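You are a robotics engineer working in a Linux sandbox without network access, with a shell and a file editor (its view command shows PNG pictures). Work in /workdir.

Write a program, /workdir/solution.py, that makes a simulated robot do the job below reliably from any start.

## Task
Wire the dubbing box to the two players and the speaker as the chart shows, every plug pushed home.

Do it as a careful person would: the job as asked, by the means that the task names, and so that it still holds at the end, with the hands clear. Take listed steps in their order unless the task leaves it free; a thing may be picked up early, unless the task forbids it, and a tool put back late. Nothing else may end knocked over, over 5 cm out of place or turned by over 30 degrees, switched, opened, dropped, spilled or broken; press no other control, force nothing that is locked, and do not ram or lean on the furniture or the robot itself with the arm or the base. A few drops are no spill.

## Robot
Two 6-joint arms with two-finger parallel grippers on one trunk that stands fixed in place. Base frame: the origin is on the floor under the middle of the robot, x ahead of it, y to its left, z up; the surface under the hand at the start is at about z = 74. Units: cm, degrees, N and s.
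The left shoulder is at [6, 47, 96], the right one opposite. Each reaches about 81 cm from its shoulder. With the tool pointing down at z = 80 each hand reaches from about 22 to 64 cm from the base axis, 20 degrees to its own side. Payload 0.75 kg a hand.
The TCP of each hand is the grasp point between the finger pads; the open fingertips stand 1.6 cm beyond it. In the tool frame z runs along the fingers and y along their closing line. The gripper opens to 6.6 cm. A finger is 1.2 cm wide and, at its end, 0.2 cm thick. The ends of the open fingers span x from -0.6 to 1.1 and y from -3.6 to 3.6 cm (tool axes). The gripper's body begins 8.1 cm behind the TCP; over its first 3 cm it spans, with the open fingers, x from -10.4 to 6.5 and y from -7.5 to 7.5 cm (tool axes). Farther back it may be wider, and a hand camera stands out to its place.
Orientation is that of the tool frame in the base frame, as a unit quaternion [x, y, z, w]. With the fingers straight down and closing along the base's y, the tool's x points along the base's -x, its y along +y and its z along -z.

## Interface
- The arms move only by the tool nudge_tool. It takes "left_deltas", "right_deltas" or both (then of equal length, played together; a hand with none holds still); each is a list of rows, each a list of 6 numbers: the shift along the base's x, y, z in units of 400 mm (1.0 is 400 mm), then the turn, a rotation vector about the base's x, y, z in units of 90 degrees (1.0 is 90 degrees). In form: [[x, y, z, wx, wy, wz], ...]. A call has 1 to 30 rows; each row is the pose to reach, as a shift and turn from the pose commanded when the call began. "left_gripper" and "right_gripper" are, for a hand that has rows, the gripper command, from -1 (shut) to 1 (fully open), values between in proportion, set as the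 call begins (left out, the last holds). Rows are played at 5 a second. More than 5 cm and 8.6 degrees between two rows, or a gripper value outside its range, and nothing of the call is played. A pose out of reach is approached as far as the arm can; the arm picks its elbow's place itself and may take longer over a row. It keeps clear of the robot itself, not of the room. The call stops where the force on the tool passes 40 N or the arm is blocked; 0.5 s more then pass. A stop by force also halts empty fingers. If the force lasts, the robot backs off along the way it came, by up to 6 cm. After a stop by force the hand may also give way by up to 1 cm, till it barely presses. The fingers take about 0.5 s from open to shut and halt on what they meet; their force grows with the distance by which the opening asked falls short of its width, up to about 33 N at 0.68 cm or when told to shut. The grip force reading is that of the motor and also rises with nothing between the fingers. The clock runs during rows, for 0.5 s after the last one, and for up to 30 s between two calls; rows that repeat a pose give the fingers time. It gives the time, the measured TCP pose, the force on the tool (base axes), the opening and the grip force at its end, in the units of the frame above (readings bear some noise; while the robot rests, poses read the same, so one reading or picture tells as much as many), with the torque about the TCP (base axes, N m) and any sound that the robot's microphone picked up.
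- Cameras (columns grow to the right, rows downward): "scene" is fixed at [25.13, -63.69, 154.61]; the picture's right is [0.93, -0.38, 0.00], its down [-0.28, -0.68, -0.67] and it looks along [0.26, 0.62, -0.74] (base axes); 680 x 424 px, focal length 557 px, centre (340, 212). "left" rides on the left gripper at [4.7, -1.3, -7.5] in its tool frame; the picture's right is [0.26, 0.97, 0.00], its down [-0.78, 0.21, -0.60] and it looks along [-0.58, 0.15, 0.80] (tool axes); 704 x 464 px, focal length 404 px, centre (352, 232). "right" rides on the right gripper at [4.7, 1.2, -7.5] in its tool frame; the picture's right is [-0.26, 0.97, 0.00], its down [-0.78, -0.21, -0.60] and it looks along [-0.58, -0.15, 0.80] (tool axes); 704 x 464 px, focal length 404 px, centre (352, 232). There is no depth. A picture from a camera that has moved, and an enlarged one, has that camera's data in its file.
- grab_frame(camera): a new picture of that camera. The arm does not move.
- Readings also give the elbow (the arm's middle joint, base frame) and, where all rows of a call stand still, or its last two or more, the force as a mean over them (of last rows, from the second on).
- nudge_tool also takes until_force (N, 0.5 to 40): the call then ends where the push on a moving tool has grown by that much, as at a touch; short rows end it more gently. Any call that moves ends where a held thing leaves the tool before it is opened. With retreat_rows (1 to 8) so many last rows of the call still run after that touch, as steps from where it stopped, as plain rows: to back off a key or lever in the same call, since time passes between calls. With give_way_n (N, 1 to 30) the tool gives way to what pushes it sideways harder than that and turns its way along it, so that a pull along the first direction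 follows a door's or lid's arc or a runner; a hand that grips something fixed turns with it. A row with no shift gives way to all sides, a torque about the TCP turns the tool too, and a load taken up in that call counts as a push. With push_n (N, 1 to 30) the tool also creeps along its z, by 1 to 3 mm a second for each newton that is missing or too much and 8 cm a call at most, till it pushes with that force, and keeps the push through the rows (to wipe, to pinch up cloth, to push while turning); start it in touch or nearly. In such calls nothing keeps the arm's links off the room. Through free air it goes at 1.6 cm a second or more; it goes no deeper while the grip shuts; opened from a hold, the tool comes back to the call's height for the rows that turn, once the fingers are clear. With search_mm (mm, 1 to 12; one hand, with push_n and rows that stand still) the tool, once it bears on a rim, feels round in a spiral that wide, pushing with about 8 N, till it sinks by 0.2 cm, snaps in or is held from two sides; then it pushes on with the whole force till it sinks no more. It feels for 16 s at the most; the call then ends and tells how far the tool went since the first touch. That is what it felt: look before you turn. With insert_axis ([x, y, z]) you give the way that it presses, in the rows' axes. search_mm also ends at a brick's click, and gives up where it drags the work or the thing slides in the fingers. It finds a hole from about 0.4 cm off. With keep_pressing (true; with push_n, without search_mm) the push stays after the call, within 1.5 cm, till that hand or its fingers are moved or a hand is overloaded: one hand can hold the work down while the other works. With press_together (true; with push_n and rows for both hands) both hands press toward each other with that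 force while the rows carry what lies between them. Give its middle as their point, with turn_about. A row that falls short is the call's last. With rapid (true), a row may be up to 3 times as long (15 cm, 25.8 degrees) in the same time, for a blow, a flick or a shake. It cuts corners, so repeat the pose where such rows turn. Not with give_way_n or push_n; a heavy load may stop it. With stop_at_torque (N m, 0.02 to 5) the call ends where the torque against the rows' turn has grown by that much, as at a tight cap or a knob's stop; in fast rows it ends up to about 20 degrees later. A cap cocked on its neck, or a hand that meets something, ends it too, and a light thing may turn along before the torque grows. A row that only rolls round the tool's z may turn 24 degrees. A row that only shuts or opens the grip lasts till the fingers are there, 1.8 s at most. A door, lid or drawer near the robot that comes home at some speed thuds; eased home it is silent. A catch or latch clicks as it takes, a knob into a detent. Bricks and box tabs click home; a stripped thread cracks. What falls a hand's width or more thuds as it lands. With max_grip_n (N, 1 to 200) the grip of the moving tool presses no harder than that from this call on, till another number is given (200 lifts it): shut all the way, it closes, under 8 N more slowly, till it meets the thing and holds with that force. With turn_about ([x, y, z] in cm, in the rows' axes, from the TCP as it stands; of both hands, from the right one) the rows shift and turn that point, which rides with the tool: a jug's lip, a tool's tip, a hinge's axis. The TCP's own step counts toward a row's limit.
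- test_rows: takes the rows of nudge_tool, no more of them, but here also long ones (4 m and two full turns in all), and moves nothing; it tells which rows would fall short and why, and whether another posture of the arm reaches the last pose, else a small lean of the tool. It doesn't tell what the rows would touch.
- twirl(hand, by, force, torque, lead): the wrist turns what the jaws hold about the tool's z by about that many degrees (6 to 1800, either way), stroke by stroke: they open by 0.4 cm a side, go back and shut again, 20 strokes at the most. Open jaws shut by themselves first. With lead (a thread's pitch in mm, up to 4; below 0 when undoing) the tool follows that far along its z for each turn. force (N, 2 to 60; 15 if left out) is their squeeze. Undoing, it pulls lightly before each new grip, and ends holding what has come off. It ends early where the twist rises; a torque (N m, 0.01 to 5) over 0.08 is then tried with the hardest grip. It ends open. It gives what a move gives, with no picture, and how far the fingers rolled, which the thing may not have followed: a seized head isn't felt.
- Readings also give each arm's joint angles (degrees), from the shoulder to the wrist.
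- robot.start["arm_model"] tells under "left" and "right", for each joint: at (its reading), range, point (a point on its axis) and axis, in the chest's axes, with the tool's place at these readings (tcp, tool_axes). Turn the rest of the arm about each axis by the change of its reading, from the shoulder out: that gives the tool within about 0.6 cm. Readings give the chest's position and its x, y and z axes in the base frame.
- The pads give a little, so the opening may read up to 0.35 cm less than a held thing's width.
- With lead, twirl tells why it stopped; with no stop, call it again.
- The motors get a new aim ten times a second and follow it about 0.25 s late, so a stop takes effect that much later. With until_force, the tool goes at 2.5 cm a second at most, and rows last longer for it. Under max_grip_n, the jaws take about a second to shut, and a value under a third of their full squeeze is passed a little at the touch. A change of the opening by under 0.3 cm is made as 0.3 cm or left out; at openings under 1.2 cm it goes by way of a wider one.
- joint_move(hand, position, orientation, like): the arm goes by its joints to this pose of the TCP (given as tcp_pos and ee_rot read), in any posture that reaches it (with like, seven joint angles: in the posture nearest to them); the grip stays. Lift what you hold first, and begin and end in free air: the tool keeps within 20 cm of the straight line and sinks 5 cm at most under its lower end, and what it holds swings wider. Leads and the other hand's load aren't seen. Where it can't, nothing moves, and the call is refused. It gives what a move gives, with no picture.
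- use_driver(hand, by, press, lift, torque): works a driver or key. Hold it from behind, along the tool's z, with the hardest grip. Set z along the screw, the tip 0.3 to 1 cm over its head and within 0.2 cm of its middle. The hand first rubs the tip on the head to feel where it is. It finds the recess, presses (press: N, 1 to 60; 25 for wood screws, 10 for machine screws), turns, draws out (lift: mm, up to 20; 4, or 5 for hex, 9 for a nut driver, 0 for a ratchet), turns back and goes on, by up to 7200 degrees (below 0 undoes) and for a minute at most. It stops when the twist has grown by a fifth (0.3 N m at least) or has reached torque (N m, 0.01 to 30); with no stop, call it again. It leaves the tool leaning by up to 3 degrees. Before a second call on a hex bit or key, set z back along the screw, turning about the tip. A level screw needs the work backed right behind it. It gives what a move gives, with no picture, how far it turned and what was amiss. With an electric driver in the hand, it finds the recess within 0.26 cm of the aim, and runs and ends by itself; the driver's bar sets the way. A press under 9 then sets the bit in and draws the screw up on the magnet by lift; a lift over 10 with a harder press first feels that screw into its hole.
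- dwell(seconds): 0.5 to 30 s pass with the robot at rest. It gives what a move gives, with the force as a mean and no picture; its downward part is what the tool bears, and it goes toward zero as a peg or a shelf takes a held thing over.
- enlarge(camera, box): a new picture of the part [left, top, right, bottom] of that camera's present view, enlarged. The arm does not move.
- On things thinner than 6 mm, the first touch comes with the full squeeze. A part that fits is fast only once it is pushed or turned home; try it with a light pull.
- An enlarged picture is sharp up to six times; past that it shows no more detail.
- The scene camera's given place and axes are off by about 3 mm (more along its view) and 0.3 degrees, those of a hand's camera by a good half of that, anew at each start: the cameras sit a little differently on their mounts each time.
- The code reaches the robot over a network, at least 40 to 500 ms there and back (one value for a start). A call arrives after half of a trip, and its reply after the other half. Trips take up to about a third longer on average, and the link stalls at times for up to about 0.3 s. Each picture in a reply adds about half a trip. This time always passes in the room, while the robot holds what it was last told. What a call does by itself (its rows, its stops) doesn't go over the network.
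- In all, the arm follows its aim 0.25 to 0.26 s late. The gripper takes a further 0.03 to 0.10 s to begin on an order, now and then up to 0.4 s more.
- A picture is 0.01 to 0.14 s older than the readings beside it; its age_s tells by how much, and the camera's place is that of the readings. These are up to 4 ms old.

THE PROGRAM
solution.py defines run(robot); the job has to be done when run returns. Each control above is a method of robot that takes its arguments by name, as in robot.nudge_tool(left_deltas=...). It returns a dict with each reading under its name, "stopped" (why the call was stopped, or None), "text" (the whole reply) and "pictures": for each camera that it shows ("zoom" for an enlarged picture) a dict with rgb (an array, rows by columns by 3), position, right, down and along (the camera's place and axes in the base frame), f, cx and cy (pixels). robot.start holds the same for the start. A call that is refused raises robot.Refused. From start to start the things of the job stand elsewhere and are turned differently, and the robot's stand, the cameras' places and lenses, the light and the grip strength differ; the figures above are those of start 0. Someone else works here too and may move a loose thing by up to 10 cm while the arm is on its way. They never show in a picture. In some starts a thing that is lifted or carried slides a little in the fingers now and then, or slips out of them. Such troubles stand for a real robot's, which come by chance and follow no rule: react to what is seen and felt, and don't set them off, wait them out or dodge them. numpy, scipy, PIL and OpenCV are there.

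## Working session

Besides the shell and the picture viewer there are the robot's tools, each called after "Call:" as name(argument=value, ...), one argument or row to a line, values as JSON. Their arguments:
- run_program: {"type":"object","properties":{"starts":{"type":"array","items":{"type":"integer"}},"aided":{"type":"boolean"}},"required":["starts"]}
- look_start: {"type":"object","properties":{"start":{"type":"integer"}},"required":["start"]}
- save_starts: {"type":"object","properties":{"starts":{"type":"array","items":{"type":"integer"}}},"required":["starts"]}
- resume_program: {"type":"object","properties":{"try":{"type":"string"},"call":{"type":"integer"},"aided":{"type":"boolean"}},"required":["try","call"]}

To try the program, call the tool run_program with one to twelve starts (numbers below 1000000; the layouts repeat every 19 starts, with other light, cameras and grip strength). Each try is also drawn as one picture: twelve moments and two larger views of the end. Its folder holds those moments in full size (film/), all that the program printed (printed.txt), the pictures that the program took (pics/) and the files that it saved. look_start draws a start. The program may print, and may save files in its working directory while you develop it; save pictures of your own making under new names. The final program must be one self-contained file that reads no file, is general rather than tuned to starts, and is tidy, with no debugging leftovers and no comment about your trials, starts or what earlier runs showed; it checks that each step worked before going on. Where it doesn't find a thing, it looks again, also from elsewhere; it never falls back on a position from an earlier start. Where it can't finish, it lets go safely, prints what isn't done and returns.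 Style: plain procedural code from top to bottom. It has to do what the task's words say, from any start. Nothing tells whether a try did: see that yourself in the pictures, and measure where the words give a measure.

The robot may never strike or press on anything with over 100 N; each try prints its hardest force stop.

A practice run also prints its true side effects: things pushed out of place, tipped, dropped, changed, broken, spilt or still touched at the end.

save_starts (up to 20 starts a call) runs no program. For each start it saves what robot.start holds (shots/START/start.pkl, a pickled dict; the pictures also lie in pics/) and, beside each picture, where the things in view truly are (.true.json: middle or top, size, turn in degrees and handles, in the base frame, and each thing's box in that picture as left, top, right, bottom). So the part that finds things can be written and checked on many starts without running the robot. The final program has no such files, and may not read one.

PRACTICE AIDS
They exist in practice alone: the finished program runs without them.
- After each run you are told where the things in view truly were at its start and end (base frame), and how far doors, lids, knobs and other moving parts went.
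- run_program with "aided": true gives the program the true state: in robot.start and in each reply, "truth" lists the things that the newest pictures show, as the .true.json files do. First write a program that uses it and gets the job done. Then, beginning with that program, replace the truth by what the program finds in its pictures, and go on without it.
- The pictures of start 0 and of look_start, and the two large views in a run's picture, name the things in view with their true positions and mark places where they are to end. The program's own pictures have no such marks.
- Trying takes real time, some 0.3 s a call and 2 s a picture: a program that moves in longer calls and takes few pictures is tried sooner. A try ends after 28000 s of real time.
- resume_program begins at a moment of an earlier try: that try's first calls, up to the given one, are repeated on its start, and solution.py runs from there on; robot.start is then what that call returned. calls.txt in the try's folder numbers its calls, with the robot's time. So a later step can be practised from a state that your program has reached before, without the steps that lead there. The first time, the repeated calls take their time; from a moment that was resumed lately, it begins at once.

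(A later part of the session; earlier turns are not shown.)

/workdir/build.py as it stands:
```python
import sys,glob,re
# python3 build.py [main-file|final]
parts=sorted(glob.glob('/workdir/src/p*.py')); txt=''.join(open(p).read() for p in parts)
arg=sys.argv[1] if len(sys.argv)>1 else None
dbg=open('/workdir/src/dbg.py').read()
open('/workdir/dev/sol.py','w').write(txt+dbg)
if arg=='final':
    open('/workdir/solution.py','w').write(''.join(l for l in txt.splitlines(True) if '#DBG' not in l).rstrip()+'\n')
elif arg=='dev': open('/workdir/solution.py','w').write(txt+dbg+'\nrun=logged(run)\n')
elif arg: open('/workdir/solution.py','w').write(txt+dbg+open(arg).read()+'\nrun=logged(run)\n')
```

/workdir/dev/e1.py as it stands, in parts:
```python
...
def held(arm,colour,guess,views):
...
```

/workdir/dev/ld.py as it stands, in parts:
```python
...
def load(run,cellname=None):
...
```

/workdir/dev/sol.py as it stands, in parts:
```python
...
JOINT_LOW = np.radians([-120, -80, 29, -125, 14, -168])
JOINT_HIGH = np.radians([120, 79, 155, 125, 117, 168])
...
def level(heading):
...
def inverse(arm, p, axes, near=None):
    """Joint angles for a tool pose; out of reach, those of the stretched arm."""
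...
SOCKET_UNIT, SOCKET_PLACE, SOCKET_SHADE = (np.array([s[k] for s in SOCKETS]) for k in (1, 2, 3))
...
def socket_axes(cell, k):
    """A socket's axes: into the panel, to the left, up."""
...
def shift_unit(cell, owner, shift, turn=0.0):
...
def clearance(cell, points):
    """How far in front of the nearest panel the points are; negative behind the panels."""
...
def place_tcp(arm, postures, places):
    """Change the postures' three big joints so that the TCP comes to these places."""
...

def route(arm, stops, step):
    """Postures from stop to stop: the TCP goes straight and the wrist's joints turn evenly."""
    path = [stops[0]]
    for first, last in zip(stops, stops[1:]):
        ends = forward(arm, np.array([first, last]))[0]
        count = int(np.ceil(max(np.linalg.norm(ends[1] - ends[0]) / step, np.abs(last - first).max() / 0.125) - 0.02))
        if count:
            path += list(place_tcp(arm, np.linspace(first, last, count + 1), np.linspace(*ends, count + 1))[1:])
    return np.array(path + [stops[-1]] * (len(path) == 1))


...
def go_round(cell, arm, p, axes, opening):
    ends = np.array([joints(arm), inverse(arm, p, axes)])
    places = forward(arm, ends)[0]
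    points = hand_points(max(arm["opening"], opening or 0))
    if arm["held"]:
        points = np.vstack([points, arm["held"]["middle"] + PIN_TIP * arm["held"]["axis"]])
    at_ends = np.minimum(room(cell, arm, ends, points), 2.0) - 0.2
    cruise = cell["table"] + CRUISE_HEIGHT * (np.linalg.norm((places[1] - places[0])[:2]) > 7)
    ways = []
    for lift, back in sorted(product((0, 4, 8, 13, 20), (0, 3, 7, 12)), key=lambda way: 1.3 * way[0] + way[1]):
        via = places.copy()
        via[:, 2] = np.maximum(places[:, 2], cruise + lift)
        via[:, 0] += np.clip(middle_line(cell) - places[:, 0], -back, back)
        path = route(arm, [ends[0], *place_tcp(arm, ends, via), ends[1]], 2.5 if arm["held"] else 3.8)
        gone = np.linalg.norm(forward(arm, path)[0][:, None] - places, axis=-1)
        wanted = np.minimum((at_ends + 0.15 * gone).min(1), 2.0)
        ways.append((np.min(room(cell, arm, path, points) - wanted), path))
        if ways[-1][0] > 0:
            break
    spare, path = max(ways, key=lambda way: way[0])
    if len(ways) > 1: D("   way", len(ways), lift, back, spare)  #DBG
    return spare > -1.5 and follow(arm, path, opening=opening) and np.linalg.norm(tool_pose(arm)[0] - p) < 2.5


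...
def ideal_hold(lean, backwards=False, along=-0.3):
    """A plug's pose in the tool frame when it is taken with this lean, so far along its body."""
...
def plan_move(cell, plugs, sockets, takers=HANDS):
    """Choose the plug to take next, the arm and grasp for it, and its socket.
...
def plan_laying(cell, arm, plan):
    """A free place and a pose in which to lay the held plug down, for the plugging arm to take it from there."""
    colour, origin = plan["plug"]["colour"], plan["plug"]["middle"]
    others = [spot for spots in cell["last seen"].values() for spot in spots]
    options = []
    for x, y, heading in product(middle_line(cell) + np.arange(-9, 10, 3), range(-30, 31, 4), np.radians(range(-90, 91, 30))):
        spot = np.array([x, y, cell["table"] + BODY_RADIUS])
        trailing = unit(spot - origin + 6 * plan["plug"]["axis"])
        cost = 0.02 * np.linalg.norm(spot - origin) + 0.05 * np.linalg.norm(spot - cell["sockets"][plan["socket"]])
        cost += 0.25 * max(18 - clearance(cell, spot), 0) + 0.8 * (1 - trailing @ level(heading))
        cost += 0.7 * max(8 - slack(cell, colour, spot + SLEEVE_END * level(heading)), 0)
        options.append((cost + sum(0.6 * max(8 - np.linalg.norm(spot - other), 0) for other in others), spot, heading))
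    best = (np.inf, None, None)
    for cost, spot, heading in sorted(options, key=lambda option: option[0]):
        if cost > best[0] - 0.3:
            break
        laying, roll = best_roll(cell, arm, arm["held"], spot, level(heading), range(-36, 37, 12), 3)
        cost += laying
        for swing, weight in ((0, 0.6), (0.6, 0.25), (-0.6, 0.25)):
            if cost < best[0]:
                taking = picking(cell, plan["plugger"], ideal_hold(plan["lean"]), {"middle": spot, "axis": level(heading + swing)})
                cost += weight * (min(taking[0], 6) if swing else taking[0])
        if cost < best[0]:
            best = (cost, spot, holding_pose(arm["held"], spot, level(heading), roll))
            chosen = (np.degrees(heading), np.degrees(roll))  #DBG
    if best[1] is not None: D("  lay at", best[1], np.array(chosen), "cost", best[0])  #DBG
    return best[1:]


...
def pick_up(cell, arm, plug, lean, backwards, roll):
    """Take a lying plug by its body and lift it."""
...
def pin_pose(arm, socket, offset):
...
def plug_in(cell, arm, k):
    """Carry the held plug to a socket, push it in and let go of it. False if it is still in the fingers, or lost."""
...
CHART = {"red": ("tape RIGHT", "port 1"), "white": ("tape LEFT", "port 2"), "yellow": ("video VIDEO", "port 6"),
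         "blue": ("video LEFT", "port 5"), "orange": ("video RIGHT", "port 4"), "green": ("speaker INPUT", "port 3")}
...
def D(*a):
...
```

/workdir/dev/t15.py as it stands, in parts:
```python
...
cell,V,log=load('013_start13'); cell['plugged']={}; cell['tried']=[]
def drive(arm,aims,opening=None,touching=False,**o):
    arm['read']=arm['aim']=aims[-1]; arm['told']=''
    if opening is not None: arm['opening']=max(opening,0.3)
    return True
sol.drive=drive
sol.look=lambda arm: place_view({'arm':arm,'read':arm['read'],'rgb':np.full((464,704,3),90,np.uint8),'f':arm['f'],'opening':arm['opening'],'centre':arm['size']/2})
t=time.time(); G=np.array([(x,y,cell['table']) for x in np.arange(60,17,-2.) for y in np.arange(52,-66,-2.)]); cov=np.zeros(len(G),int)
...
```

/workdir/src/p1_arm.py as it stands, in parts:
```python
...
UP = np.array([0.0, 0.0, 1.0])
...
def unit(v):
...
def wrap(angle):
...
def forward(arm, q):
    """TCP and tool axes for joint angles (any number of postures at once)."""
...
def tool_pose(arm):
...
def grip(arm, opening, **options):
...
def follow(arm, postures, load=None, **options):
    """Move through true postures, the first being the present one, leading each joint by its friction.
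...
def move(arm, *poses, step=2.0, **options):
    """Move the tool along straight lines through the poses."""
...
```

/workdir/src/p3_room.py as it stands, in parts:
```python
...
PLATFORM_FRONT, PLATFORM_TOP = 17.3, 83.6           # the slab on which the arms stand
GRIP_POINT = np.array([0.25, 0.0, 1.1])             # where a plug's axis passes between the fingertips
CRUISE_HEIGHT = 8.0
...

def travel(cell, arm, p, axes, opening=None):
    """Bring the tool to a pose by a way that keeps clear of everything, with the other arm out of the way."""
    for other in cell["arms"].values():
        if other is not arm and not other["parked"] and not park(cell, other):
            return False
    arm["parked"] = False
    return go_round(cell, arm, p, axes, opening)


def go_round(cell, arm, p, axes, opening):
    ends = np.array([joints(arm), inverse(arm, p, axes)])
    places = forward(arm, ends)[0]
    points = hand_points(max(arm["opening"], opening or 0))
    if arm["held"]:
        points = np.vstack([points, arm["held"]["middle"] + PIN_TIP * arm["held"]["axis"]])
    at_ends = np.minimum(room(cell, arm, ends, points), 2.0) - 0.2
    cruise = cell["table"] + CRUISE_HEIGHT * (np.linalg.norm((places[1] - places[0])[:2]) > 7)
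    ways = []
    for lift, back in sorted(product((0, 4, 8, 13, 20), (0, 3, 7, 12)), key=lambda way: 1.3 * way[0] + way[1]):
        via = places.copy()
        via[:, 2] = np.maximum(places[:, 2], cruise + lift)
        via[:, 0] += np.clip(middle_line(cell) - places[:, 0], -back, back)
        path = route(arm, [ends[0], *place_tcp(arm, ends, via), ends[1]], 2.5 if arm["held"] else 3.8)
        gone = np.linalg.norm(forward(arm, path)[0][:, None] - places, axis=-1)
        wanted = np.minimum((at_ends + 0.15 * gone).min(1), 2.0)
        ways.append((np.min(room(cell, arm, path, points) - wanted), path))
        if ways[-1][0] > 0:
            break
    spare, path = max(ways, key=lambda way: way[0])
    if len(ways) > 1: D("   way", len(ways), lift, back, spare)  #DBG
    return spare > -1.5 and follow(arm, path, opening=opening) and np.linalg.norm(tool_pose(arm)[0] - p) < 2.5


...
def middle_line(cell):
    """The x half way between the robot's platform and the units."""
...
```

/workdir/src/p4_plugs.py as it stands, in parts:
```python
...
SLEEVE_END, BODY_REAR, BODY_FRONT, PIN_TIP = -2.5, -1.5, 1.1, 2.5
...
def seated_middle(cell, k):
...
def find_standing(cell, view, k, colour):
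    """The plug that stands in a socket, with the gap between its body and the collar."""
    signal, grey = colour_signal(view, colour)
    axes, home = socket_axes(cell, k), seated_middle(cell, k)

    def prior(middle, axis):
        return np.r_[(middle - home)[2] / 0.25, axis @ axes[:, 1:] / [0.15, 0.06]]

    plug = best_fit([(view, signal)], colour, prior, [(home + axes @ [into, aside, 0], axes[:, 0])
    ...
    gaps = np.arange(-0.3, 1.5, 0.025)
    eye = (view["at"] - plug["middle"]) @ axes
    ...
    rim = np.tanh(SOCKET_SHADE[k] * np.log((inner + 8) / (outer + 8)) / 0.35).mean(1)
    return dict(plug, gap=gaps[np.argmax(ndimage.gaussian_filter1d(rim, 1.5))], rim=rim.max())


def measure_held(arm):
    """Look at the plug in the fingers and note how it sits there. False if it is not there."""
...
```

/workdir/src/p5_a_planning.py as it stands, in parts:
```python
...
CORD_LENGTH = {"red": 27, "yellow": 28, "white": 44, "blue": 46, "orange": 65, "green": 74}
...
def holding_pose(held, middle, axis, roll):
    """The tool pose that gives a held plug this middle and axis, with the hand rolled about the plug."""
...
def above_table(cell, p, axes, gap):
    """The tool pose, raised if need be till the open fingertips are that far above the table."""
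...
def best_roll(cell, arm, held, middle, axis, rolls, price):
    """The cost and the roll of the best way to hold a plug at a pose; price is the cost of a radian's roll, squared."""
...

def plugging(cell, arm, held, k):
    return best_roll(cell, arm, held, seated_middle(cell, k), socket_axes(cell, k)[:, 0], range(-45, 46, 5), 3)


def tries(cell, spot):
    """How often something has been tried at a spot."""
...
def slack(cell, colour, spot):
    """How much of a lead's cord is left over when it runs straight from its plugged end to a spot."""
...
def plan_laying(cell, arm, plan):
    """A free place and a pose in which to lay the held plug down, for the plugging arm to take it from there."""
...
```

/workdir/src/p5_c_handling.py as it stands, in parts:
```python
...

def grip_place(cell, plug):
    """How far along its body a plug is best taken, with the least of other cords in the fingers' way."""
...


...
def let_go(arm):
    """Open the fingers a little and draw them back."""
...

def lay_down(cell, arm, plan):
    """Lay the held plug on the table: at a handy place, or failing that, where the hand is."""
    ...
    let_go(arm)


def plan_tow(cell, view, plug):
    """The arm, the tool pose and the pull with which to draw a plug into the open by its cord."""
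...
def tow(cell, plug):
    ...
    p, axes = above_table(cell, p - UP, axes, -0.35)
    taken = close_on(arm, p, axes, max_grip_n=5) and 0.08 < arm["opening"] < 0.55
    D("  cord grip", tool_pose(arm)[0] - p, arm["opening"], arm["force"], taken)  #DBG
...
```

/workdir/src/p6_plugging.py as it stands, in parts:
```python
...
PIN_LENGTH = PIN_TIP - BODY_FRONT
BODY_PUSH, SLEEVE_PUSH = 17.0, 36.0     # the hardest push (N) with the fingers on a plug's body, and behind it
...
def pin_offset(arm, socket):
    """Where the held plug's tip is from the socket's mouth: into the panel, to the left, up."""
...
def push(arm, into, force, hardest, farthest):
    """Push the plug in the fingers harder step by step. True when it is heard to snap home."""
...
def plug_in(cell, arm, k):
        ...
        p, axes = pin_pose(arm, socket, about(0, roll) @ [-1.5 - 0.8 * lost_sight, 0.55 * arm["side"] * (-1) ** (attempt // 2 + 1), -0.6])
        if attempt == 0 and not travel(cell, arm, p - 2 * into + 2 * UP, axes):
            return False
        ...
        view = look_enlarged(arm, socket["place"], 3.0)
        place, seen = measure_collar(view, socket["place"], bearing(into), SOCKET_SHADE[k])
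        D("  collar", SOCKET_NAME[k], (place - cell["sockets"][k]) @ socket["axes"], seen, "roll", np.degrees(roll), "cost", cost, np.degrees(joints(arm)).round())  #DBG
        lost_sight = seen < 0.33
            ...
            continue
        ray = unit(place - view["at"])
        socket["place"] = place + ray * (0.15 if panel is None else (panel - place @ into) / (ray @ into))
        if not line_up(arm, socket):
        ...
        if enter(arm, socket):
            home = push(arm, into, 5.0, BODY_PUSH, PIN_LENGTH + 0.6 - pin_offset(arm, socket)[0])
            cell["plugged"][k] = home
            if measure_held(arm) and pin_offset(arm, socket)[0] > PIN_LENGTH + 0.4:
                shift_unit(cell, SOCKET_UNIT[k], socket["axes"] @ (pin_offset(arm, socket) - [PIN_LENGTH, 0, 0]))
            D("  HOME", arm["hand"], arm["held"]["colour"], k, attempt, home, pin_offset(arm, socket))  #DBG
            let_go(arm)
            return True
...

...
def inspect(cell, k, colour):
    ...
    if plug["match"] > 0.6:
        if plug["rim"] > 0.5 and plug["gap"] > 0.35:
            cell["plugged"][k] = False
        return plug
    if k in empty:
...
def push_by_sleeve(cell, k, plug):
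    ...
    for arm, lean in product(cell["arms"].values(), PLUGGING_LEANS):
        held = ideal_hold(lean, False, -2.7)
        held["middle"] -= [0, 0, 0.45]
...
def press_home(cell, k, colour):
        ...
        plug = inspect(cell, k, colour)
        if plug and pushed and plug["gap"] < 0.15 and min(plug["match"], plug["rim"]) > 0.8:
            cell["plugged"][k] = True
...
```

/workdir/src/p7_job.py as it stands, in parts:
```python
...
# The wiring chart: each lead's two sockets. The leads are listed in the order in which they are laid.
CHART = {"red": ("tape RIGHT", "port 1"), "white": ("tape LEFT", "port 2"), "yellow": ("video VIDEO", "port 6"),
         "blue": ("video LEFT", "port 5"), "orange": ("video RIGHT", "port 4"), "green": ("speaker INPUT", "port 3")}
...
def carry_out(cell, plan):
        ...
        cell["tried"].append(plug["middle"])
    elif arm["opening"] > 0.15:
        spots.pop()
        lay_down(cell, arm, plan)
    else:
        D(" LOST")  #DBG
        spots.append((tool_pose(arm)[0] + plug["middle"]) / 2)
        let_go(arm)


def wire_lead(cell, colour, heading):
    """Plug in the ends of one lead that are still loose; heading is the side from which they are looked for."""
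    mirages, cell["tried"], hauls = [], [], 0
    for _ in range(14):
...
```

```bash
cd /workdir && grep UNIT runs/017*/dbg.txt; python3 - <<'E'
def sub(f,a,b):
    p='/workdir/src/'+f; s=open(p).read(); assert s.count(a)==1,(f,a,s.count(a)); open(p,'w').write(s.replace(a,b))
sub('p3_room.py','''def travel(cell, arm, p, axes, opening=None):''','''def travel(cell, arm, p, axes, opening):''')
sub('p3_room.py','''def go_round(cell, arm, p, axes, opening):
    ends''','''def go_round(cell, arm, p, axes, opening, tops=None, **options):
    """Go up, across and down to a pose; tops are the least high places at which the way across begins and ends."""
    ends''')
sub('p3_room.py','''        via = places.copy()
        via[:, 2] = np.maximum(places[:, 2], cruise + lift)
        via[:, 0] += np.clip(middle_line(cell) - places[:, 0], -back, back)
''','''        via = np.array(places if tops is None else tops)
        via[:, 2] = np.maximum(via[:, 2], cruise + lift)
        via[:, 0] += np.clip(middle_line(cell) - via[:, 0], -back, back)
''')
sub('p3_room.py','''follow(arm, path, opening=opening) and''','''follow(arm, path, opening=opening, **options) and''')
sub('p5_a_planning.py','''def plugging(cell, arm, held, k):
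    return best_roll(cell, arm, held, seated_middle(cell, k), socket_axes(cell, k)[:, 0], range(-45, 46, 5), 3)
''','''def plugging(cell, arm, held, k):
    """A plug that is held near its front only has to go part of the way in."""
    into, short = socket_axes(cell, k)[:, 0], max((GRIP_POINT - held["middle"]) @ held["axis"] + 0.35, 0)
    return best_roll(cell, arm, held, seated_middle(cell, k) - short * into, into, range(-45, 46, 5), 3)
''')
sub('p5_c_handling.py','''def grip_place(''','''HIGHEST_LIFT = 42.0
LIGHT_GRIP = 6      # N; a lead that catches on something slips out of this grip before it can drag a unit along


def grip_place(''')
sub('p5_c_handling.py','max_grip_n=5)','max_grip_n=LIGHT_GRIP)')
s=open('/workdir/src/p5_c_handling.py').read()
a=s.index('def lay_down'); b=s.index('def plan_tow')
s=s[:a]+'''def carry(cell, arm, p, axes):
    """Lift the held plug till its lead hangs clear of the others. Come down to a pose so that the cord is laid out behind."""
    colour = arm["held"]["colour"]
    over = p - min(0.3 * CORD_LENGTH[colour], 15) * unit(axes @ arm["held"]["axis"] * [1, 1, 0])
    over[0] = max(over[0] - max(12 - clearance(cell, over), 0), min(p[0], PLATFORM_FRONT + 16))
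    out = (over - arm["shoulder"]) * [1, 1, 0]
    over -= unit(out) * max(np.linalg.norm(out) - max(np.linalg.norm((p - arm["shoulder"])[:2]), 48), 0)
    tops = np.array([tool_pose(arm)[0], over])
    for top in tops:
        top[2] = cell["table"] + min(CORD_LENGTH[colour] + 11, HIGHEST_LIFT) / (1 + cell["slips"] % 3)
        while slack(cell, colour, top) < 6 + 0.15 * CORD_LENGTH[colour] and top[2] > cell["table"] + CRUISE_HEIGHT:
            top[2] -= 1
    D("  carry", tops[0].round(), tops[1].round(), p.round())  #DBG
    arrived = go_round(cell, arm, p, axes, 0, tops, max_grip_n=LIGHT_GRIP)
    grip(arm, 0, max_grip_n=200)
    return arrived and arm["opening"] > 0.15


def lay_down(cell, arm, plan):
    """Lay the held plug on the table: at a handy place, or failing that, where it lay. Returns the place."""
    plug = plan["plug"]
    back = (plug["middle"], holding_pose(arm["held"], plug["middle"], plug["axis"], plan["grasp"][2]))
    for spot, pose in (plan_laying(cell, arm, plan), back):
        if pose and arm["opening"] > 0.15 and carry(cell, arm, pose[0] + 3 * UP, pose[1]):
            move(arm, above_table(cell, *pose, 0.3), step=0.8, load=np.zeros(6))
            return spot
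    return None


'''+s[b:]
open('/workdir/src/p5_c_handling.py','w').write(s)
sub('p6_plugging.py','''not travel(cell, arm, p - 2 * into + 2 * UP, axes):''','''not carry(cell, arm, p - 2 * into + 2 * UP, axes):''')
sub('p6_plugging.py','''SOCKET_SHADE[k])
        D(''','''SOCKET_SHADE[k], 0.8 + 0.8 * lost_sight)
        D(''')
sub('p6_plugging.py','''        ray = unit(place - view["at"])
''','''        if np.linalg.norm((place - socket["place"])[:2]) > 0.9 and attempt < 4:
            shift_unit(cell, SOCKET_UNIT[k], place - socket["place"])
            continue
        ray = unit(place - view["at"])
''')
sub('p6_plugging.py','''            home = push(arm, into, 5.0, BODY_PUSH, PIN_LENGTH + 0.6 - pin_offset(arm, socket)[0])
            cell["plugged"][k] = home
            if measure_held(arm) and pin_offset(arm, socket)[0] > PIN_LENGTH + 0.4:
                shift_unit(cell, SOCKET_UNIT[k], socket["axes"] @ (pin_offset(arm, socket) - [PIN_LENGTH, 0, 0]))
            D("  HOME", arm["hand"], arm["held"]["colour"], k, attempt, home, pin_offset(arm, socket))  #DBG
''','''            cell["plugged"][k] = push(arm, into, 5.0, BODY_PUSH, PIN_LENGTH + 0.6 - pin_offset(arm, socket)[0])
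            shift_unit(cell, SOCKET_UNIT[k], max(pin_offset(arm, socket)[0] - PIN_LENGTH - 0.3, 0) * into)
            D("  HOME", arm["hand"], arm["held"]["colour"], k, attempt, cell["plugged"][k], pin_offset(arm, socket))  #DBG
''')
sub('p6_plugging.py','''        if plug["rim"] > 0.5 and plug["gap"] > 0.35:
            cell["plugged"][k] = False
''','''        if plug["rim"] > 0.5 and plug["gap"] > 0.25:
            cell["plugged"][k] = False
        moved = plug["middle"] + (BODY_FRONT + plug["gap"]) * plug["axis"] - cell["sockets"][k]
        if min(plug["match"], plug["rim"]) > 0.8 and np.linalg.norm(moved[:2]) > 0.7:
            shift_unit(cell, SOCKET_UNIT[k], moved)
''')
sub('p6_plugging.py','False, -2.7)','False, -2.6)')
sub('p6_plugging.py','pushed and plug["gap"] < 0.15 and','pushed and abs(plug["gap"]) < 0.07 and')
sub('p4_plugs.py','''    return dict(plug, gap=gaps[np.argmax(ndimage.gaussian_filter1d(rim, 1.5))], rim=rim.max())''','''    thickness = 0.1 * (SOCKET_SHADE[k] > 0)     # a light collar is outlined by its back edge
    return dict(plug, gap=gaps[np.argmax(ndimage.gaussian_filter1d(rim, 1.5))] - thickness, rim=rim.max())''')
sub('p7_job.py','''"white": ("tape LEFT", "port 2"), "yellow": ("video VIDEO", "port 6"),''','''"yellow": ("video VIDEO", "port 6"), "white": ("tape LEFT", "port 2"),''')
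sub('p7_job.py','''    elif arm["opening"] > 0.15:
        spots.pop()
        lay_down(cell, arm, plan)
    else:
        D(" LOST")  #DBG
        spots.append((tool_pose(arm)[0] + plug["middle"]) / 2)
        let_go(arm)
''','''    else:
        spot = lay_down(cell, arm, plan)
        if spot is None: D(" LOST")  #DBG
        cell["slips"] += spot is None
        spots.append(tool_pose(arm)[0])
        let_go(arm)
''')
sub('p7_job.py','''    mirages, cell["tried"], hauls = [], [], 0''','''    mirages, cell["tried"], cell["slips"], hauls = [], [], 0, 0''')
E
sed -n '/^def carry_out/,/^def wire_lead/p' src/p7_job.py
```

```text
def carry_out(cell, plan):
    """Take a plug and plug it in, or lay it down where it can be taken better."""
    arm, plug, k = plan["arm"], plan["plug"], plan["socket"]
    spots = cell["last seen"][plug["colour"]]
    if pick_up(cell, arm, plug, *plan["grasp"]) and plan["direct"] and plug_in(cell, arm, k):
        spots.pop()
        if not cell["plugged"][k]:
            press_home(cell, k, plug["colour"])
    elif not arm["held"]:
        cell["tried"].append(plug["middle"])
    else:
        spot = lay_down(cell, arm, plan)
        if spot is None: D(" LOST")  #DBG
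        cell["slips"] += spot is None
        spots.append(tool_pose(arm)[0])
        let_go(arm)


def wire_lead(cell, colour, heading):
```

```bash
cd /workdir && cat > dev/ed.py <<'E'
def sub(f,a,b):
    import glob
    p=glob.glob('/workdir/src/'+f+'*')[0]; s=open(p).read(); assert s.count(a)==1,(f,a,s.count(a)); open(p,'w').write(s.replace(a,b))
E
PYTHONPATH=dev python3 - <<'E'
from ed import *
sub('p7','''    spots = cell["last seen"][plug["colour"]]
    if pick_up(cell, arm, plug, *plan["grasp"]) and plan["direct"] and plug_in(cell, arm, k):
        spots.pop()
''','''    if pick_up(cell, arm, plug, *plan["grasp"]) and plan["direct"] and plug_in(cell, arm, k):
''')
sub('p7','''        spot = lay_down(cell, arm, plan)
        if spot is None: D(" LOST")  #DBG
        cell["slips"] += spot is None
        spots.append(tool_pose(arm)[0])
''','''        if not lay_down(cell, arm, plan):
            D(" LOST")  #DBG
            cell["slips"] += 1
        cell["last seen"][plug["colour"]].append(tool_pose(arm)[0])
''')
sub('p5_c',''' where it lay. Returns the place."""''',''' where it lay."""''')
sub('p5_c','''    back = (plug["middle"], holding_pose(arm["held"], plug["middle"], plug["axis"], plan["grasp"][2]))
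    for spot, pose in (plan''','''    back = holding_pose(arm["held"], plug["middle"], plug["axis"], plan["grasp"][2])
    for pose in (plan''')
sub('p5_c','''            return spot
    return None
''','''            return True
    return False
''')
sub('p5_c','''    tops = np.array([tool_pose(arm)[0], over])
''','''    tops = np.array([tool_pose(arm)[0], over])
    cell["last seen"][colour][-1] = over
''')
sub('p5_a','best = (np.inf, None, None)','best = (np.inf, None)')
sub('p5_a','best = (cost, spot, holding','best = (cost, holding')
sub('p5_a','chosen = (np.degrees(heading)','chosen = (*spot[:2], np.degrees(heading)')
sub('p5_a','"  lay at", best[1], np','"  lay at", np')
sub('p5_a','return best[1:]','return best[1]')
sub('p5_a','A free place and a pose in which to lay the held plug down,','The tool pose that lays the held plug down at a free place,')
sub('p4','''    thickness = 0.1 * (SOCKET_SHADE[k] > 0)     # a light collar is outlined by its back edge
''','''    deeper = 0.1 * (SOCKET_SHADE[k] > 0)    # a light collar's rim reads so much deeper than its face
''')
sub('p4','- thickness, rim','- deeper, rim')
E
python3 build.py dev; python3 dev/lint.py; cat dev/t15.py | head -50
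```

```text
unused ['KEEP', 'LOAD', 'START']
lines 1717 longest 228
import sys; sys.path.insert(0,'/workdir/dev')
from ld import *
import sol
cell,V,log=load('013_start13'); cell['plugged']={}; cell['tried']=[]
def drive(arm,aims,opening=None,touching=False,**o):
    arm['read']=arm['aim']=aims[-1]; arm['told']=''
    if opening is not None: arm['opening']=max(opening,0.3)
    return True
sol.drive=drive
sol.look=lambda arm: place_view({'arm':arm,'read':arm['read'],'rgb':np.full((464,704,3),90,np.uint8),'f':arm['f'],'opening':arm['opening'],'centre':arm['size']/2})
t=time.time(); G=np.array([(x,y,cell['table']) for x in np.arange(60,17,-2.) for y in np.arange(52,-66,-2.)]); cov=np.zeros(len(G),int)
for v in sweep(cell,[np.array([35,26,74.]),np.array([35,-26,74.])]):
    print(v['arm']['hand'],v['at'],v['axes'][:,2]); cov+=in_sight(cell,v,G)&(unit(G-v['at'])[:,2]<-0.6)
print(time.time()-t)
for r in cov.reshape(22,-1): print(''.join('.123456789++++'[c] for c in r))
v=V[658]; f=find_lying(cell,v,'green'); print([(p['middle'],p['axis']) for p in f])
for p in f:
    t=time.time(); pl=plan_move(cell,[p],[0,5]); print({k:(x['hand'] if k in('arm','plugger') else x) for k,x in pl.items() if k!='plug'},time.time()-t)
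    t=time.time(); r=plan_tow(cell,v,p); print(time.time()-t)
cell['plugged']={0:True}; print(follow_cord(cell,'green',0)); print(tow(cell,f[0])); print(inspect(cell,0,'green')); print(find_plugs(cell,'green',1,[]))
for n in (37,39,41): print(n,[locate_unit(cell,V[n],u) for u in range(4)])
```

```bash
cd /workdir && cat > dev/t18.py <<'E'
import sys,pickle; sys.path.insert(0,'/workdir/dev')
from sol import *
import sol
sol.D=lambda *a:None
paths=[]
def drive(arm,aims,opening=None,touching=False,**o):
    arm['read']=arm['aim']=aims[-1]; arm['told']=''; paths.extend(aims); return True
sol.drive=drive
rng=np.random.default_rng(0); bad=0;n=0
for run in ('016_start0/cell_56.pkl','016_start13/cell_221.pkl','016_start8/cell_677.pkl'):
  cell=pickle.load(open('/workdir/runs/'+run,'rb')); cell.update(plugged={},tried=[],slips=0)
  for i in range(25):
    c=rng.choice(list(CHART)); m=np.array([rng.uniform(22,cell['units'][2,0]-6),rng.uniform(-45,40),cell['table']+.65])
    plug={'colour':c,'middle':m,'axis':level(rng.uniform(-3.14,3.14)),'sureness':1}; cell['last seen'][c]=[m]
    plan=plan_move(cell,[plug],cell['wiring'][c])
    if plan['cost']==np.inf: print('nopick',m.round()); continue
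    arm=plan['arm']; arm['held']=dict(ideal_hold(*plan['grasp'][:2]),colour=c); arm['opening']=1.2
    p,axes=holding_pose(arm['held'],m,plug['axis'],plan['grasp'][2]); arm['read']=arm['aim']=inverse(arm,p+2*(UP-axes[:,2]),axes)-arm['error'][:6]
    paths.clear()
    if plan['direct']:
        k=plan['socket']; s={"place": cell["sockets"][k], "axes": socket_axes(cell, k), "roll": plugging(cell,arm,arm['held'],k)[1]}
        p,axes=pin_pose(arm,s,[-3.5,0,1.4]); ok=carry(cell,arm,p,axes)
    else: ok=lay_down(cell,arm,plan)
    Q=np.array(paths); n+=1; lim=np.degrees(np.minimum(Q-JOINT_LOW,JOINT_HIGH-Q).min(0))
    if not ok or lim.min()<-2: print(run[:12],c,m.round(),arm['hand'],plan['direct'],plan['socket'],ok,len(Q),lim.round())
    arm['held']=None
print(n,len(Q))
E
time python3 dev/t18.py
```

```text
016_start0/c green [ 30. -42.  75.] right True 5 False 2 [ 99.  45.  45. 114.  49.   8.]
016_start0/c orange [22. 28. 75.] left False 6 False 4 [ 86.  51.  36. 105.  40.  17.]
016_start0/c orange [27. 28. 75.] left False 6 False 4 [ 78.  58.  31. 123.  22. 112.]
016_start13/ orange [22. 28. 75.] left False 6 False 4 [ 79.  56.  32. 114.  32.  19.]
016_start13/ yellow [ 27. -34.  75.] right True 8 False 2 [ 73.  50.  37. 103.  40.  32.]
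016_start13/ blue [36. 37. 75.] left False 7 False 4 [102.  53.  40. 124.  26. 143.]
016_start13/ blue [31. 32. 75.] left False 7 False 4 [100.  46.  47. 110.  44.  18.]
016_start13/ orange [ 30. -38.  75.] right True 6 False 2 [118.  62.  15.  64.  14.  56.]
016_start13/ white [33. 38. 75.] left True 1 False 2 [ 88.  46.  44. 104.  44.  17.]
016_start13/ green [ 29. -29.  75.] right True 5 False 2 [100.  49.  39.  96.  36.  28.]
016_start8/c red [31. 32. 75.] left True 2 False 2 [66. 57. 21. 62. 18. 33.]
016_start8/c blue [24. 38. 75.] left False 7 False 4 [104.  63.  21. 110.  24. 136.]
016_start8/c white [40. 38. 75.] left True 1 False 2 [91. 53. 33. 76. 13. 62.]
016_start8/c red [ 29. -29.  75.] right True 3 False 2 [102.  59.  16.  42.  13.  41.]
016_start8/c yellow [ 31. -40.  75.] right True 8 False 2 [114.  59.  21.  81.  22.  37.]
016_start8/c white [ 25. -39.  75.] right True 4 False 2 [105.  49.  37. 119.  47.  10.]
75 56
real	0m22.359s
user	0m20.970s
sys	0m1.404s
```

```bash
cd /workdir && PYTHONPATH=dev python3 - <<'E'
from ed import *
sub('p3','''def route(''','''def raised(arm, q, place):
    """The posture with the TCP at another place. The tool keeps its axes where the arm reaches so, else the wrist stays."""
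    upright = np.clip(q + wrap(inverse(arm, place, forward(arm, q)[1]) - q), JOINT_LOW + 0.1, JOINT_HIGH - 0.1)
    return place_tcp(arm, [upright if upright[2] > JOINT_LOW[2] + 0.2 else q], [place])[0]


def route(''')
sub('p3','''        path = route(arm, [ends[0], *place_tcp(arm, ends, via), ends[1]], 2.5 if arm["held"] else 3.8)
''','''        stops = [ends[0], raised(arm, ends[0], via[0]), raised(arm, ends[1], via[1]), ends[1]]
        path = route(arm, stops, 2.5 if arm["held"] else 3.8)
''')
E
python3 build.py dev; python3 dev/t18.py
```

```text
75 48
```

Call:
run_program(
  starts=[2,3,4,9,14,17],
  aided=true,
)

```text
start 2: the program ran to its end; ended at 1355 s after 852 calls; force stops 5, the hardest at 46 N; side effects: none; picture: runs/019_start2/film.png
truly, at the start (base frame, cm): green lead middle [32.1, -3.9, 74.4]; green plug middle [24.4, 16.2, 74.6], turned 17.0 degrees; green plug middle [28.2, 17.3, 74.6], turned 17.0 degrees; white lead middle [43.9, -33.5, 74.3]; white plug middle [41.5, -20.3, 74.6], turned 1.0 degrees; white plug middle [43.1, -19.4, 74.6], turned 11.0 degrees; red lead middle [51.4, -47.9, 74.6]; red plug middle [47.8, -39.2, 74.8], turned 26.0 degrees; red plug middle [51.6, -38.4, 74.6], turned 10.0 degrees; yellow lead middle [31.9, -44.1, 74.4]; yellow plug middle [33.8, -34.5, 74.8], turned -15.0 degrees; yellow plug middle [37.7, -36.4, 74.6], turned -27.0 degrees; blue lead middle [38.6, 10.8, 74.4]; blue plug middle [43.5, 24.3, 74.6], turned -29.0 degrees; blue plug middle [47.0, 22.4, 74.6], turned -29.0 degrees; orange lead middle [33.0, 7.9, 74.5]
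truly, at the end (base frame, cm): green lead middle [47.7, -11.8, 76.4]; green plug middle [54.8, -21.5, 78.2], turned -89.0 degrees; green plug middle [54.7, 14.2, 78.2], turned -76.0 degrees; white lead middle [44.3, -7.6, 75.3]; white plug middle [55.0, -17.5, 78.2], turned -90.0 degrees; white plug middle [55.0, -0.7, 78.2], turned -83.0 degrees; red lead middle [52.3, -6.1, 76.7]; red plug middle [55.0, -13.5, 78.2], turned 89.0 degrees; red plug middle [55.0, -5.2, 78.2], turned -89.0 degrees; yellow lead middle [50.2, -42.0, 76.5]; yellow plug middle [55.0, -42.9, 78.2], turned -91.0 degrees; yellow plug middle [55.0, -33.5, 78.2], turned -90.0 degrees; blue lead middle [49.3, -32.3, 77.7]; blue plug middle [54.9, -47.4, 78.2], turned 88.0 degrees; blue plug middle [55.0, -29.5, 78.2], turned 91.0 degrees; orange lead middle [47.4, -37.0, 76.1]
All twelve plugs are home.

start 3: the program ran to its end; ended at 1198 s after 814 calls; force stops 1, the hardest at 40 N; side effects: none; picture: runs/019_start3/film.png
truly, at the start (base frame, cm): green lead middle [22.6, 0.8, 72.6]; green plug middle [25.1, 21.6, 74.6], turned -13.0 degrees; green plug middle [29.0, 20.7, 74.6], turned -13.0 degrees; white lead middle [31.6, -32.3, 74.3]; white plug middle [34.1, -18.7, 74.6], turned -17.0 degrees; white plug middle [38.0, -19.9, 74.6], turned -18.0 degrees; red lead middle [43.8, -50.1, 74.5]; red plug middle [47.2, -41.1, 74.8], turned -27.0 degrees; red plug middle [50.5, -43.5, 74.6], turned -36.0 degrees; yellow lead middle [51.0, -36.3, 74.4]; yellow plug middle [44.9, -28.7, 74.6], turned 27.0 degrees; yellow plug middle [48.5, -26.9, 74.6], turned 27.0 degrees; blue lead middle [41.4, 10.2, 74.3]; blue plug middle [45.2, 24.1, 74.6],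 turned -26.0 degrees; blue plug middle [48.8, 22.3, 74.6], turned -26.0 degrees; orange lead middle [30.5, 8.0, 74.3]
truly, at the end (base frame, cm): green lead middle [41.7, -9.8, 75.4]; green plug middle [55.0, -21.5, 78.2], turned -89.0 degrees; green plug middle [55.0, 12.9, 78.2], turned -68.0 degrees; white lead middle [42.6, -7.8, 75.4]; white plug middle [55.0, -0.9, 78.2], turned -90.0 degrees; white plug middle [55.0, -17.5, 78.2], turned -90.0 degrees; red lead middle [52.7, -7.0, 76.3]; red plug middle [55.0, -13.5, 78.2], turned -90.0 degrees; red plug middle [55.0, -5.4, 78.2], turned -90.0 degrees; yellow lead middle [49.1, -40.3, 77.4]; yellow plug middle [55.0, -33.5, 78.2], turned -88.0 degrees; yellow plug middle [54.8, -43.0, 78.2], turned 90.0 degrees; blue lead middle [44.2, -41.2, 75.7]; blue plug middle [54.9, -47.5, 78.2], turned 90.0 degrees; blue plug middle [55.0, -29.5, 78.2], turned 90.0 degrees; orange lead middle [42.7, -43.5, 77.0]
All twelve plugs are home.

start 4: the program ran to its end; ended at 1718 s after 1273 calls; force stops 83, the hardest at 54 N; side effects: none; picture: runs/019_start4/film.png
truly, at the start (base frame, cm): green lead middle [36.5, 5.5, 74.3]; green plug middle [31.4, 26.4, 74.6], turned 10.0 degrees; green plug middle [35.4, 27.0, 74.6], turned 10.0 degrees; white lead middle [35.8, -49.3, 74.3]; white plug middle [32.1, -35.9, 74.6], turned 8.0 degrees; white plug middle [36.2, -35.4, 74.6], turned 8.0 degrees; red lead middle [46.9, -40.1, 74.5]; red plug middle [48.0, -30.5, 74.8], turned -13.0 degrees; red plug middle [51.7, -32.0, 74.6], turned -22.0 degrees; yellow lead middle [37.4, -35.1, 74.9]; yellow plug middle [36.0, -25.4, 74.6], turned -5.0 degrees; yellow plug middle [40.0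, -25.8, 74.6], turned -5.0 degrees; blue lead middle [49.6, 17.4, 74.3]; blue plug middle [46.8, 31.4, 74.6], turned 4.0 degrees; blue plug middle [50.8, 31.7, 74.6], turned 4.0 degrees; orange lead middle [46.9, -0.4, 74.3]
truly, at the end (base frame, cm): green lead middle [42.7, 2.6, 75.0]; green plug middle [59.9, -16.4, 78.2], turned 91.0 degrees; green plug middle [54.7, 19.6, 78.2], turned -86.0 degrees; white lead middle [51.2, -4.6, 76.3]; white plug middle [59.9, 3.8, 78.2], turned -91.0 degrees; white plug middle [59.9, -12.4, 78.2], turned -88.0 degrees; red lead middle [53.8, -3.3, 76.4]; red plug middle [60.0, -0.6, 78.2], turned 90.0 degrees; red plug middle [60.0, -8.4, 78.2], turned -90.0 degrees; yellow lead middle [53.1, -35.2, 76.0]; yellow plug middle [59.3, -38.1, 78.2], turned -102.0 degrees; yellow plug middle [60.0, -28.4, 78.2], turned -89.0 degrees; blue lead middle [50.8, -32.4, 76.9]; blue plug middle [60.0, -24.4, 78.2], turned 90.0 degrees; blue plug middle [58.4, -42.6, 78.2], turned 78.0 degrees; orange lead middle [45.1, -34.4, 76.2]
All twelve plugs are home.

start 9: the program ran to its end; ended at 1130 s after 730 calls; force stops 0; side effects: none; picture: runs/019_start9/film.png
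truly, at the start (base frame, cm): green lead middle [33.4, -9.0, 74.3]; green plug middle [30.2, 12.2, 74.6], turned 15.0 degrees; white lead middle [35.7, -44.0, 74.3]; white plug middle [30.4, -31.1, 74.6], turned 16.0 degrees; white plug middle [34.2, -30.1, 74.6], turned 16.0 degrees; red lead middle [44.7, -49.9, 74.5]; red plug middle [42.0, -40.7, 74.8], turned 9.0 degrees; red plug middle [46.0, -40.5, 74.6], turned 2.0 degrees; yellow lead middle [38.9, -38.1, 74.7]; yellow plug middle [39.7, -28.4, 74.7], turned -14.0 degrees; yellow plug middle [43.5, -29.6, 74.6], turned -19.0 degrees; blue lead middle [44.9, 4.0, 74.3]; blue plug middle [46.6, 18.2, 74.6], turned -15.0 degrees; blue plug middle [50.4, 17.1, 74.6], turned -15.0 degrees; orange lead middle [39.6, 2.6, 74.4]; orange plug middle [38.7, 21.7, 74.6], turned -4.0 degrees
truly, at the end (base frame, cm): green lead middle [42.4, -12.9, 76.3]; green plug middle [54.9, -26.5, 78.2], turned 90.0 degrees; green plug middle [54.9, 10.0, 78.2], turned 93.0 degrees; white lead middle [45.5, -11.5, 76.3]; white plug middle [55.0, -22.5, 78.2], turned -90.0 degrees; white plug middle [55.0, -5.9, 78.2], turned -90.0 degrees; red lead middle [48.9, -12.5, 76.9]; red plug middle [55.0, -10.4, 78.2], turned -57.0 degrees; red plug middle [55.0, -18.5, 78.2], turned -90.0 degrees; yellow lead middle [50.5, -47.6, 76.4]; yellow plug middle [54.6, -48.9, 78.2], turned -96.0 degrees; yellow plug middle [54.9, -38.5, 78.2], turned -89.0 degrees; blue lead middle [45.3, -43.9, 75.3]; blue plug middle [54.1, -53.4, 78.2], turned -96.0 degrees; blue plug middle [55.0, -34.5, 78.2], turned 90.0 degrees; orange lead middle [44.1, -35.2, 76.7]
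All twelve plugs are home.

start 14: the program ran to its end; ended at 1324 s after 858 calls; force stops 1, the hardest at 40 N; side effects: none; picture: runs/019_start14/film.png
truly, at the start (base frame, cm): green lead middle [29.9, -9.7, 74.3]; green plug middle [21.0, 9.8, 74.6], turned 21.0 degrees; green plug middle [24.7, 11.1, 74.6], turned 21.0 degrees; white lead middle [27.6, -39.8, 74.3]; white plug middle [25.6, -26.0, 74.6], turned 1.0 degrees; white plug middle [29.7, -26.0, 74.6], turned 1.0 degrees; red lead middle [42.9, -45.0, 74.4]; red plug middle [38.7, -36.5, 74.6], turned 14.0 degrees; red plug middle [42.7, -35.6, 74.6], turned 14.0 degrees; yellow lead middle [43.3, -56.9, 75.2]; yellow plug middle [43.0, -47.0, 74.6], turned -14.0 degrees; yellow plug middle [47.0, -48.1, 74.6], turned -13.0 degrees; blue lead middle [36.6, 8.0, 74.3]; blue plug middle [37.0, 22.2, 74.6], turned -9.0 degrees; blue plug middle [40.9, 21.6, 74.6], turned -9.0 degrees; orange lead middle [25.6, 0.3, 74.4]
truly, at the end (base frame, cm): green lead middle [34.3, -4.2, 75.0]; green plug middle [50.0, 9.5, 78.2], turned -87.0 degrees; green plug middle [50.0, -26.5, 78.2], turned 90.0 degrees; white lead middle [40.5, -15.5, 76.4]; white plug middle [50.0, -5.9, 78.2], turned 91.0 degrees; white plug middle [50.0, -22.5, 78.2], turned -90.0 degrees; red lead middle [43.7, -12.2, 76.2]; red plug middle [50.0, -18.5, 78.2], turned -89.0 degrees; red plug middle [50.0, -10.4, 78.2], turned -61.0 degrees; yellow lead middle [41.2, -42.7, 76.1]; yellow plug middle [49.9, -38.5, 78.2], turned -90.0 degrees; yellow plug middle [50.0, -47.9, 78.2], turned -85.0 degrees; blue lead middle [39.4, -47.7, 75.9]; blue plug middle [49.9, -34.5, 78.2], turned -90.0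 degrees; blue plug middle [49.8, -52.5, 78.2], turned 91.0 degrees; orange lead middle [38.1, -48.3, 76.1]
All twelve plugs are home.

start 17: the program ran to its end; ended at 1089 s after 750 calls; force stops 7, the hardest at 40 N; side effects: none; picture: runs/019_start17/film.png
truly, at the start (base frame, cm): green lead middle [20.8, 24.4, 65.1]; green plug middle [24.6, 37.5, 74.6], turned -22.0 degrees; green plug middle [28.3, 36.1, 74.6], turned -21.0 degrees; white lead middle [38.8, -25.4, 74.4]; white plug middle [28.8, -15.5, 74.6], turned 37.0 degrees; white plug middle [32.1, -13.1, 74.6], turned 38.0 degrees; red lead middle [42.9, -32.2, 74.4]; red plug middle [42.5, -22.6, 74.7], turned -14.0 degrees; red plug middle [46.4, -23.4, 74.6], turned -10.0 degrees; yellow lead middle [43.5, -42.1, 75.3]; yellow plug middle [39.2, -33.4, 74.6], turned 12.0 degrees; yellow plug middle [43.2, -32.5, 74.7], turned -55.0 degrees; blue lead middle [41.8, 13.8, 74.5]; blue plug middle [41.8, 28.0, 74.6], turned -5.0 degrees; blue plug middle [45.8, 27.6, 74.6], turned -5.0 degrees; orange lead middle [36.1, 8.1, 74.3]
truly, at the end (base frame, cm): green lead middle [40.4, 4.2, 75.3]; green plug middle [54.9, -11.3, 78.2], turned 88.0 degrees; white lead middle [44.0, 1.6, 75.5]; white plug middle [55.0, 9.1, 78.2], turned 90.0 degrees; white plug middle [54.9, -7.3, 78.2], turned -93.0 degrees; red lead middle [46.4, 0.4, 75.8]; red plug middle [55.0, 4.6, 78.2], turned 87.0 degrees; red plug middle [55.0, -3.3, 78.2], turned -87.0 degrees; yellow lead middle [47.5, -25.7, 76.2]; yellow plug middle [54.3, -32.3, 78.2], turned -95.0 degrees; yellow plug middle [55.0, -23.3, 78.2], turned -90.0 degrees; blue lead middle [46.0, -32.4, 76.5]; blue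 plug middle [55.0, -19.3, 78.2], turned 90.0 degrees; blue plug middle [53.9, -36.8, 78.2], turned -95.0 degrees; orange lead middle [43.9, -34.3, 76.4]; orange plug middle [55.0, -15.3, 78.2], turned 91.0 degrees
All twelve plugs are home.
```

```bash
cd /workdir; cp -r src src_v2; python3 dev/brief.py 019 | sed -E 's/(F[0-9]+ ){4,}(F[0-9]+)/F..\2/g'
```

```text
019_start14 | 53 red R 1.1 in3 s* | 104 red R 5.48 in2 s* | 152 yel R 1.92 in8* | 185 yel R 1.63 in9(2) s* | 258 whi R 1.73 in4 s* | 313 whi R 1.86 in1 s* | 367 blu L>R -4.9 lay | 390 blu L>R -4.9 lay | 408 blu R 1.63 in7* | 442 blu R 2.87 in10* | 483 ora R 3.24 in6(6)* mirage611 look6@623 | 626 ora R 2.27 in11 s* look5@684 | 686 gre R 4.67 in5* | 720 gre L inf towF | 730 gre L inf towF | 739 gre L inf towF | 748 gre L inf towF | 758 gre L inf towF | 768 gre L inf towT | 781 gre R 4.16 F813 in0 s* || ROUND832(0) 858 1324s END [] cpu 40.1
019_start17 | 37 red R 1.31 F64 in3 s* | 88 red R 2.83 in2 F..F136 s* | 144 yel R 1.7 in9 s* | 194 yel R 1.1 in8 s* | 247 whi R 1.33 in4* | 281 whi L 5.57 lay | 298 whi L 1.32 in1 s* | 348 blu L>R -4.9 lay | 371 blu L>R -4.7 lay | 388 blu L>R -4.8 lay | 408 blu R 1.09 in7* | 441 blu R 4.56 in10 s* | 497 ora L>R -4.9 lay | 520 ora L>R -4.9 lay | 538 ora R 1.16 in6 s* | 587 ora R 1.6 in11 618:UNIT 3 moved [0.49 0.76 -0.12] 0.0 s* | 637 gre L 1.95 in0* | 672 gre L>R -4.1 lay | 690 gre R 1.18 in5* || ROUND723(0) 735:UNIT 2 moved [-0.6 0.42 0.54] 0.0 737:UNIT 2 moved [0.77 -0.17 -0.14] 0.0 750 1089s END [] cpu 32.59
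019_start2 | 45 red R 3.42 cant lay | 65 red R 1.08 F92 in3 s* | 119 red L>R 5.45 lay | 137 red R 1.9 in2 s* | 191 yel R 1.51 in8 s* | 241 yel R 1.26 in9* | 274 whi R 0.97 in4 F323 F324 F325 s* | 333 whi R 1.91 in1 s* | 390 blu L>R -4.9 lay | 413 blu L>R -4.7 | 423 blu L>R -3.9 lay | 445 blu R 1.25 in7* | 478 blu R 2.18 cant lay | 497 blu R 4.43 in10 s* look5@554 | 557 ora R 1.49 in6* | 596 ora R 3.37 bad0.23 | 609 ora R 14.8 cant lay left617 LOST | 624 ora R>R 7.67 F629 bad2.3 | 635 ora R 10.4 in11* | 674 gre R 1.31 in5* | 714 gre R>L -2.5 lay left723 LOST | 732 gre L inf notow | 740 gre R>L -2.7 lay left748 LOST | 755 gre R>L -4.8 lay | 772 gre L 1.42 804:UNIT 0 moved [1. 0.18 0.] 0.0 in0 823:UNIT 0 moved [0.53 0.09 0.] 0.0 s* || ROUND826(0) 828:UNIT 0 moved [1.93 -0.94 -0.18] 0.0 852 1355s END [] cpu 40.34
019_start3 | 53 red R 1.28 in3 s* | 100 red R 6.27 in2 s* | 153 yel R 1.19 in8 s* | 203 yel R 3.58 in9* | 236 whi R 1.89 in4(2) s* | 312 whi R 2.38 F357 in1(1) s* | 383 blu L>R -4.9 lay | 407 blu L>R -4.8 lay | 428 blu R 1.27 in7 s* | 484 blu R 5.9 in10* | 522 ora L>R -4.9 lay | 545 ora L>R -4.9 lay | 563 ora R 1.22 in6 s* | 616 ora R 1.82 in11* | 651 gre L 1.58 in0(1) s* | 722 gre L>R -4.0 lay | 740 gre R 2.54 in5 s* || ROUND787(0) 790:UNIT 0 moved [0.24 -1.26 -0.07] 0.0 814 1198s END [] cpu 36.42
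019_start4 | 37 red R 1.41 F77 F78 in3(1) F..F98 s- F..F119 s* | 129 red L 6.58 in2* | 164 yel R 1.08 in8 s* | 215 yel R 1.08 in9 s* | 267 whi R 1.87 nocollar280 in4(1)* | 306 whi R>L -4.7 lay | 324 whi L 1.93 lay | 442 whi L 2.61 in1(1) F..F502 s- F518 F521 F522 F523 s- F..F545 s- F..F566 s- | 574 blu L>R -4.6 lay | 593 blu L>R -4.8 lay | 614 blu L>R -4.9 lay | 634 blu R 1.9 in7 s* | 688 blu R 1.68 in10 s* | 739 ora L>R -4.8 lay | 757 ora R 1.19 F831 in6(3) s* | 855 ora L>R -4.2 lay | 875 ora R 1.66 in11 s* | 929 gre L 1.53 in0* | 962 gre L>R -4.9 lay | 980 gre R 1.19 in5* || ROUND1011(1) F..F1031 s- F..F1052 s- F..F1073 s- F..F1094 s- || ROUND1119(1) F..F1139 s- F1157 F1158 F1159 F1160 s- F..F1181 s- F..F1202 s- || ROUND1227(1) F..F1247 s* 1273 1718s END [] cpu 49.68
019_start9 | 45 red R 1.15 in3* | 78 red R 2.32 in2 s* | 125 yel R 1.24 in8* | 159 yel R 1.48 in9* | 192 whi R 1.42 in4 229:UNIT 2 moved [-0.83 0.14 0.92] 0.0 s* | 245 whi R 2.65 in1 s* | 296 blu L>R -4.9 lay | 315 blu L>R -4.9 lay | 333 blu R 2.92 in7 366:UNIT 2 moved [0.87 -0.15] 0.18 s* look5@389 | 391 blu R 3.36 in10 s* | 442 ora L>R -4.9 lay | 463 ora L>R -4.9 lay | 481 ora R 1.33 in6 s* | 535 ora L>R -4.9 lay | 553 ora R 1.9 in11 s* | 606 gre R 2.32 in5* | 642 gre R>L -4.9 lay | 660 gre L 1.44 in0 s* || ROUND704(0) 730 1130s END [] cpu 36.29
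```

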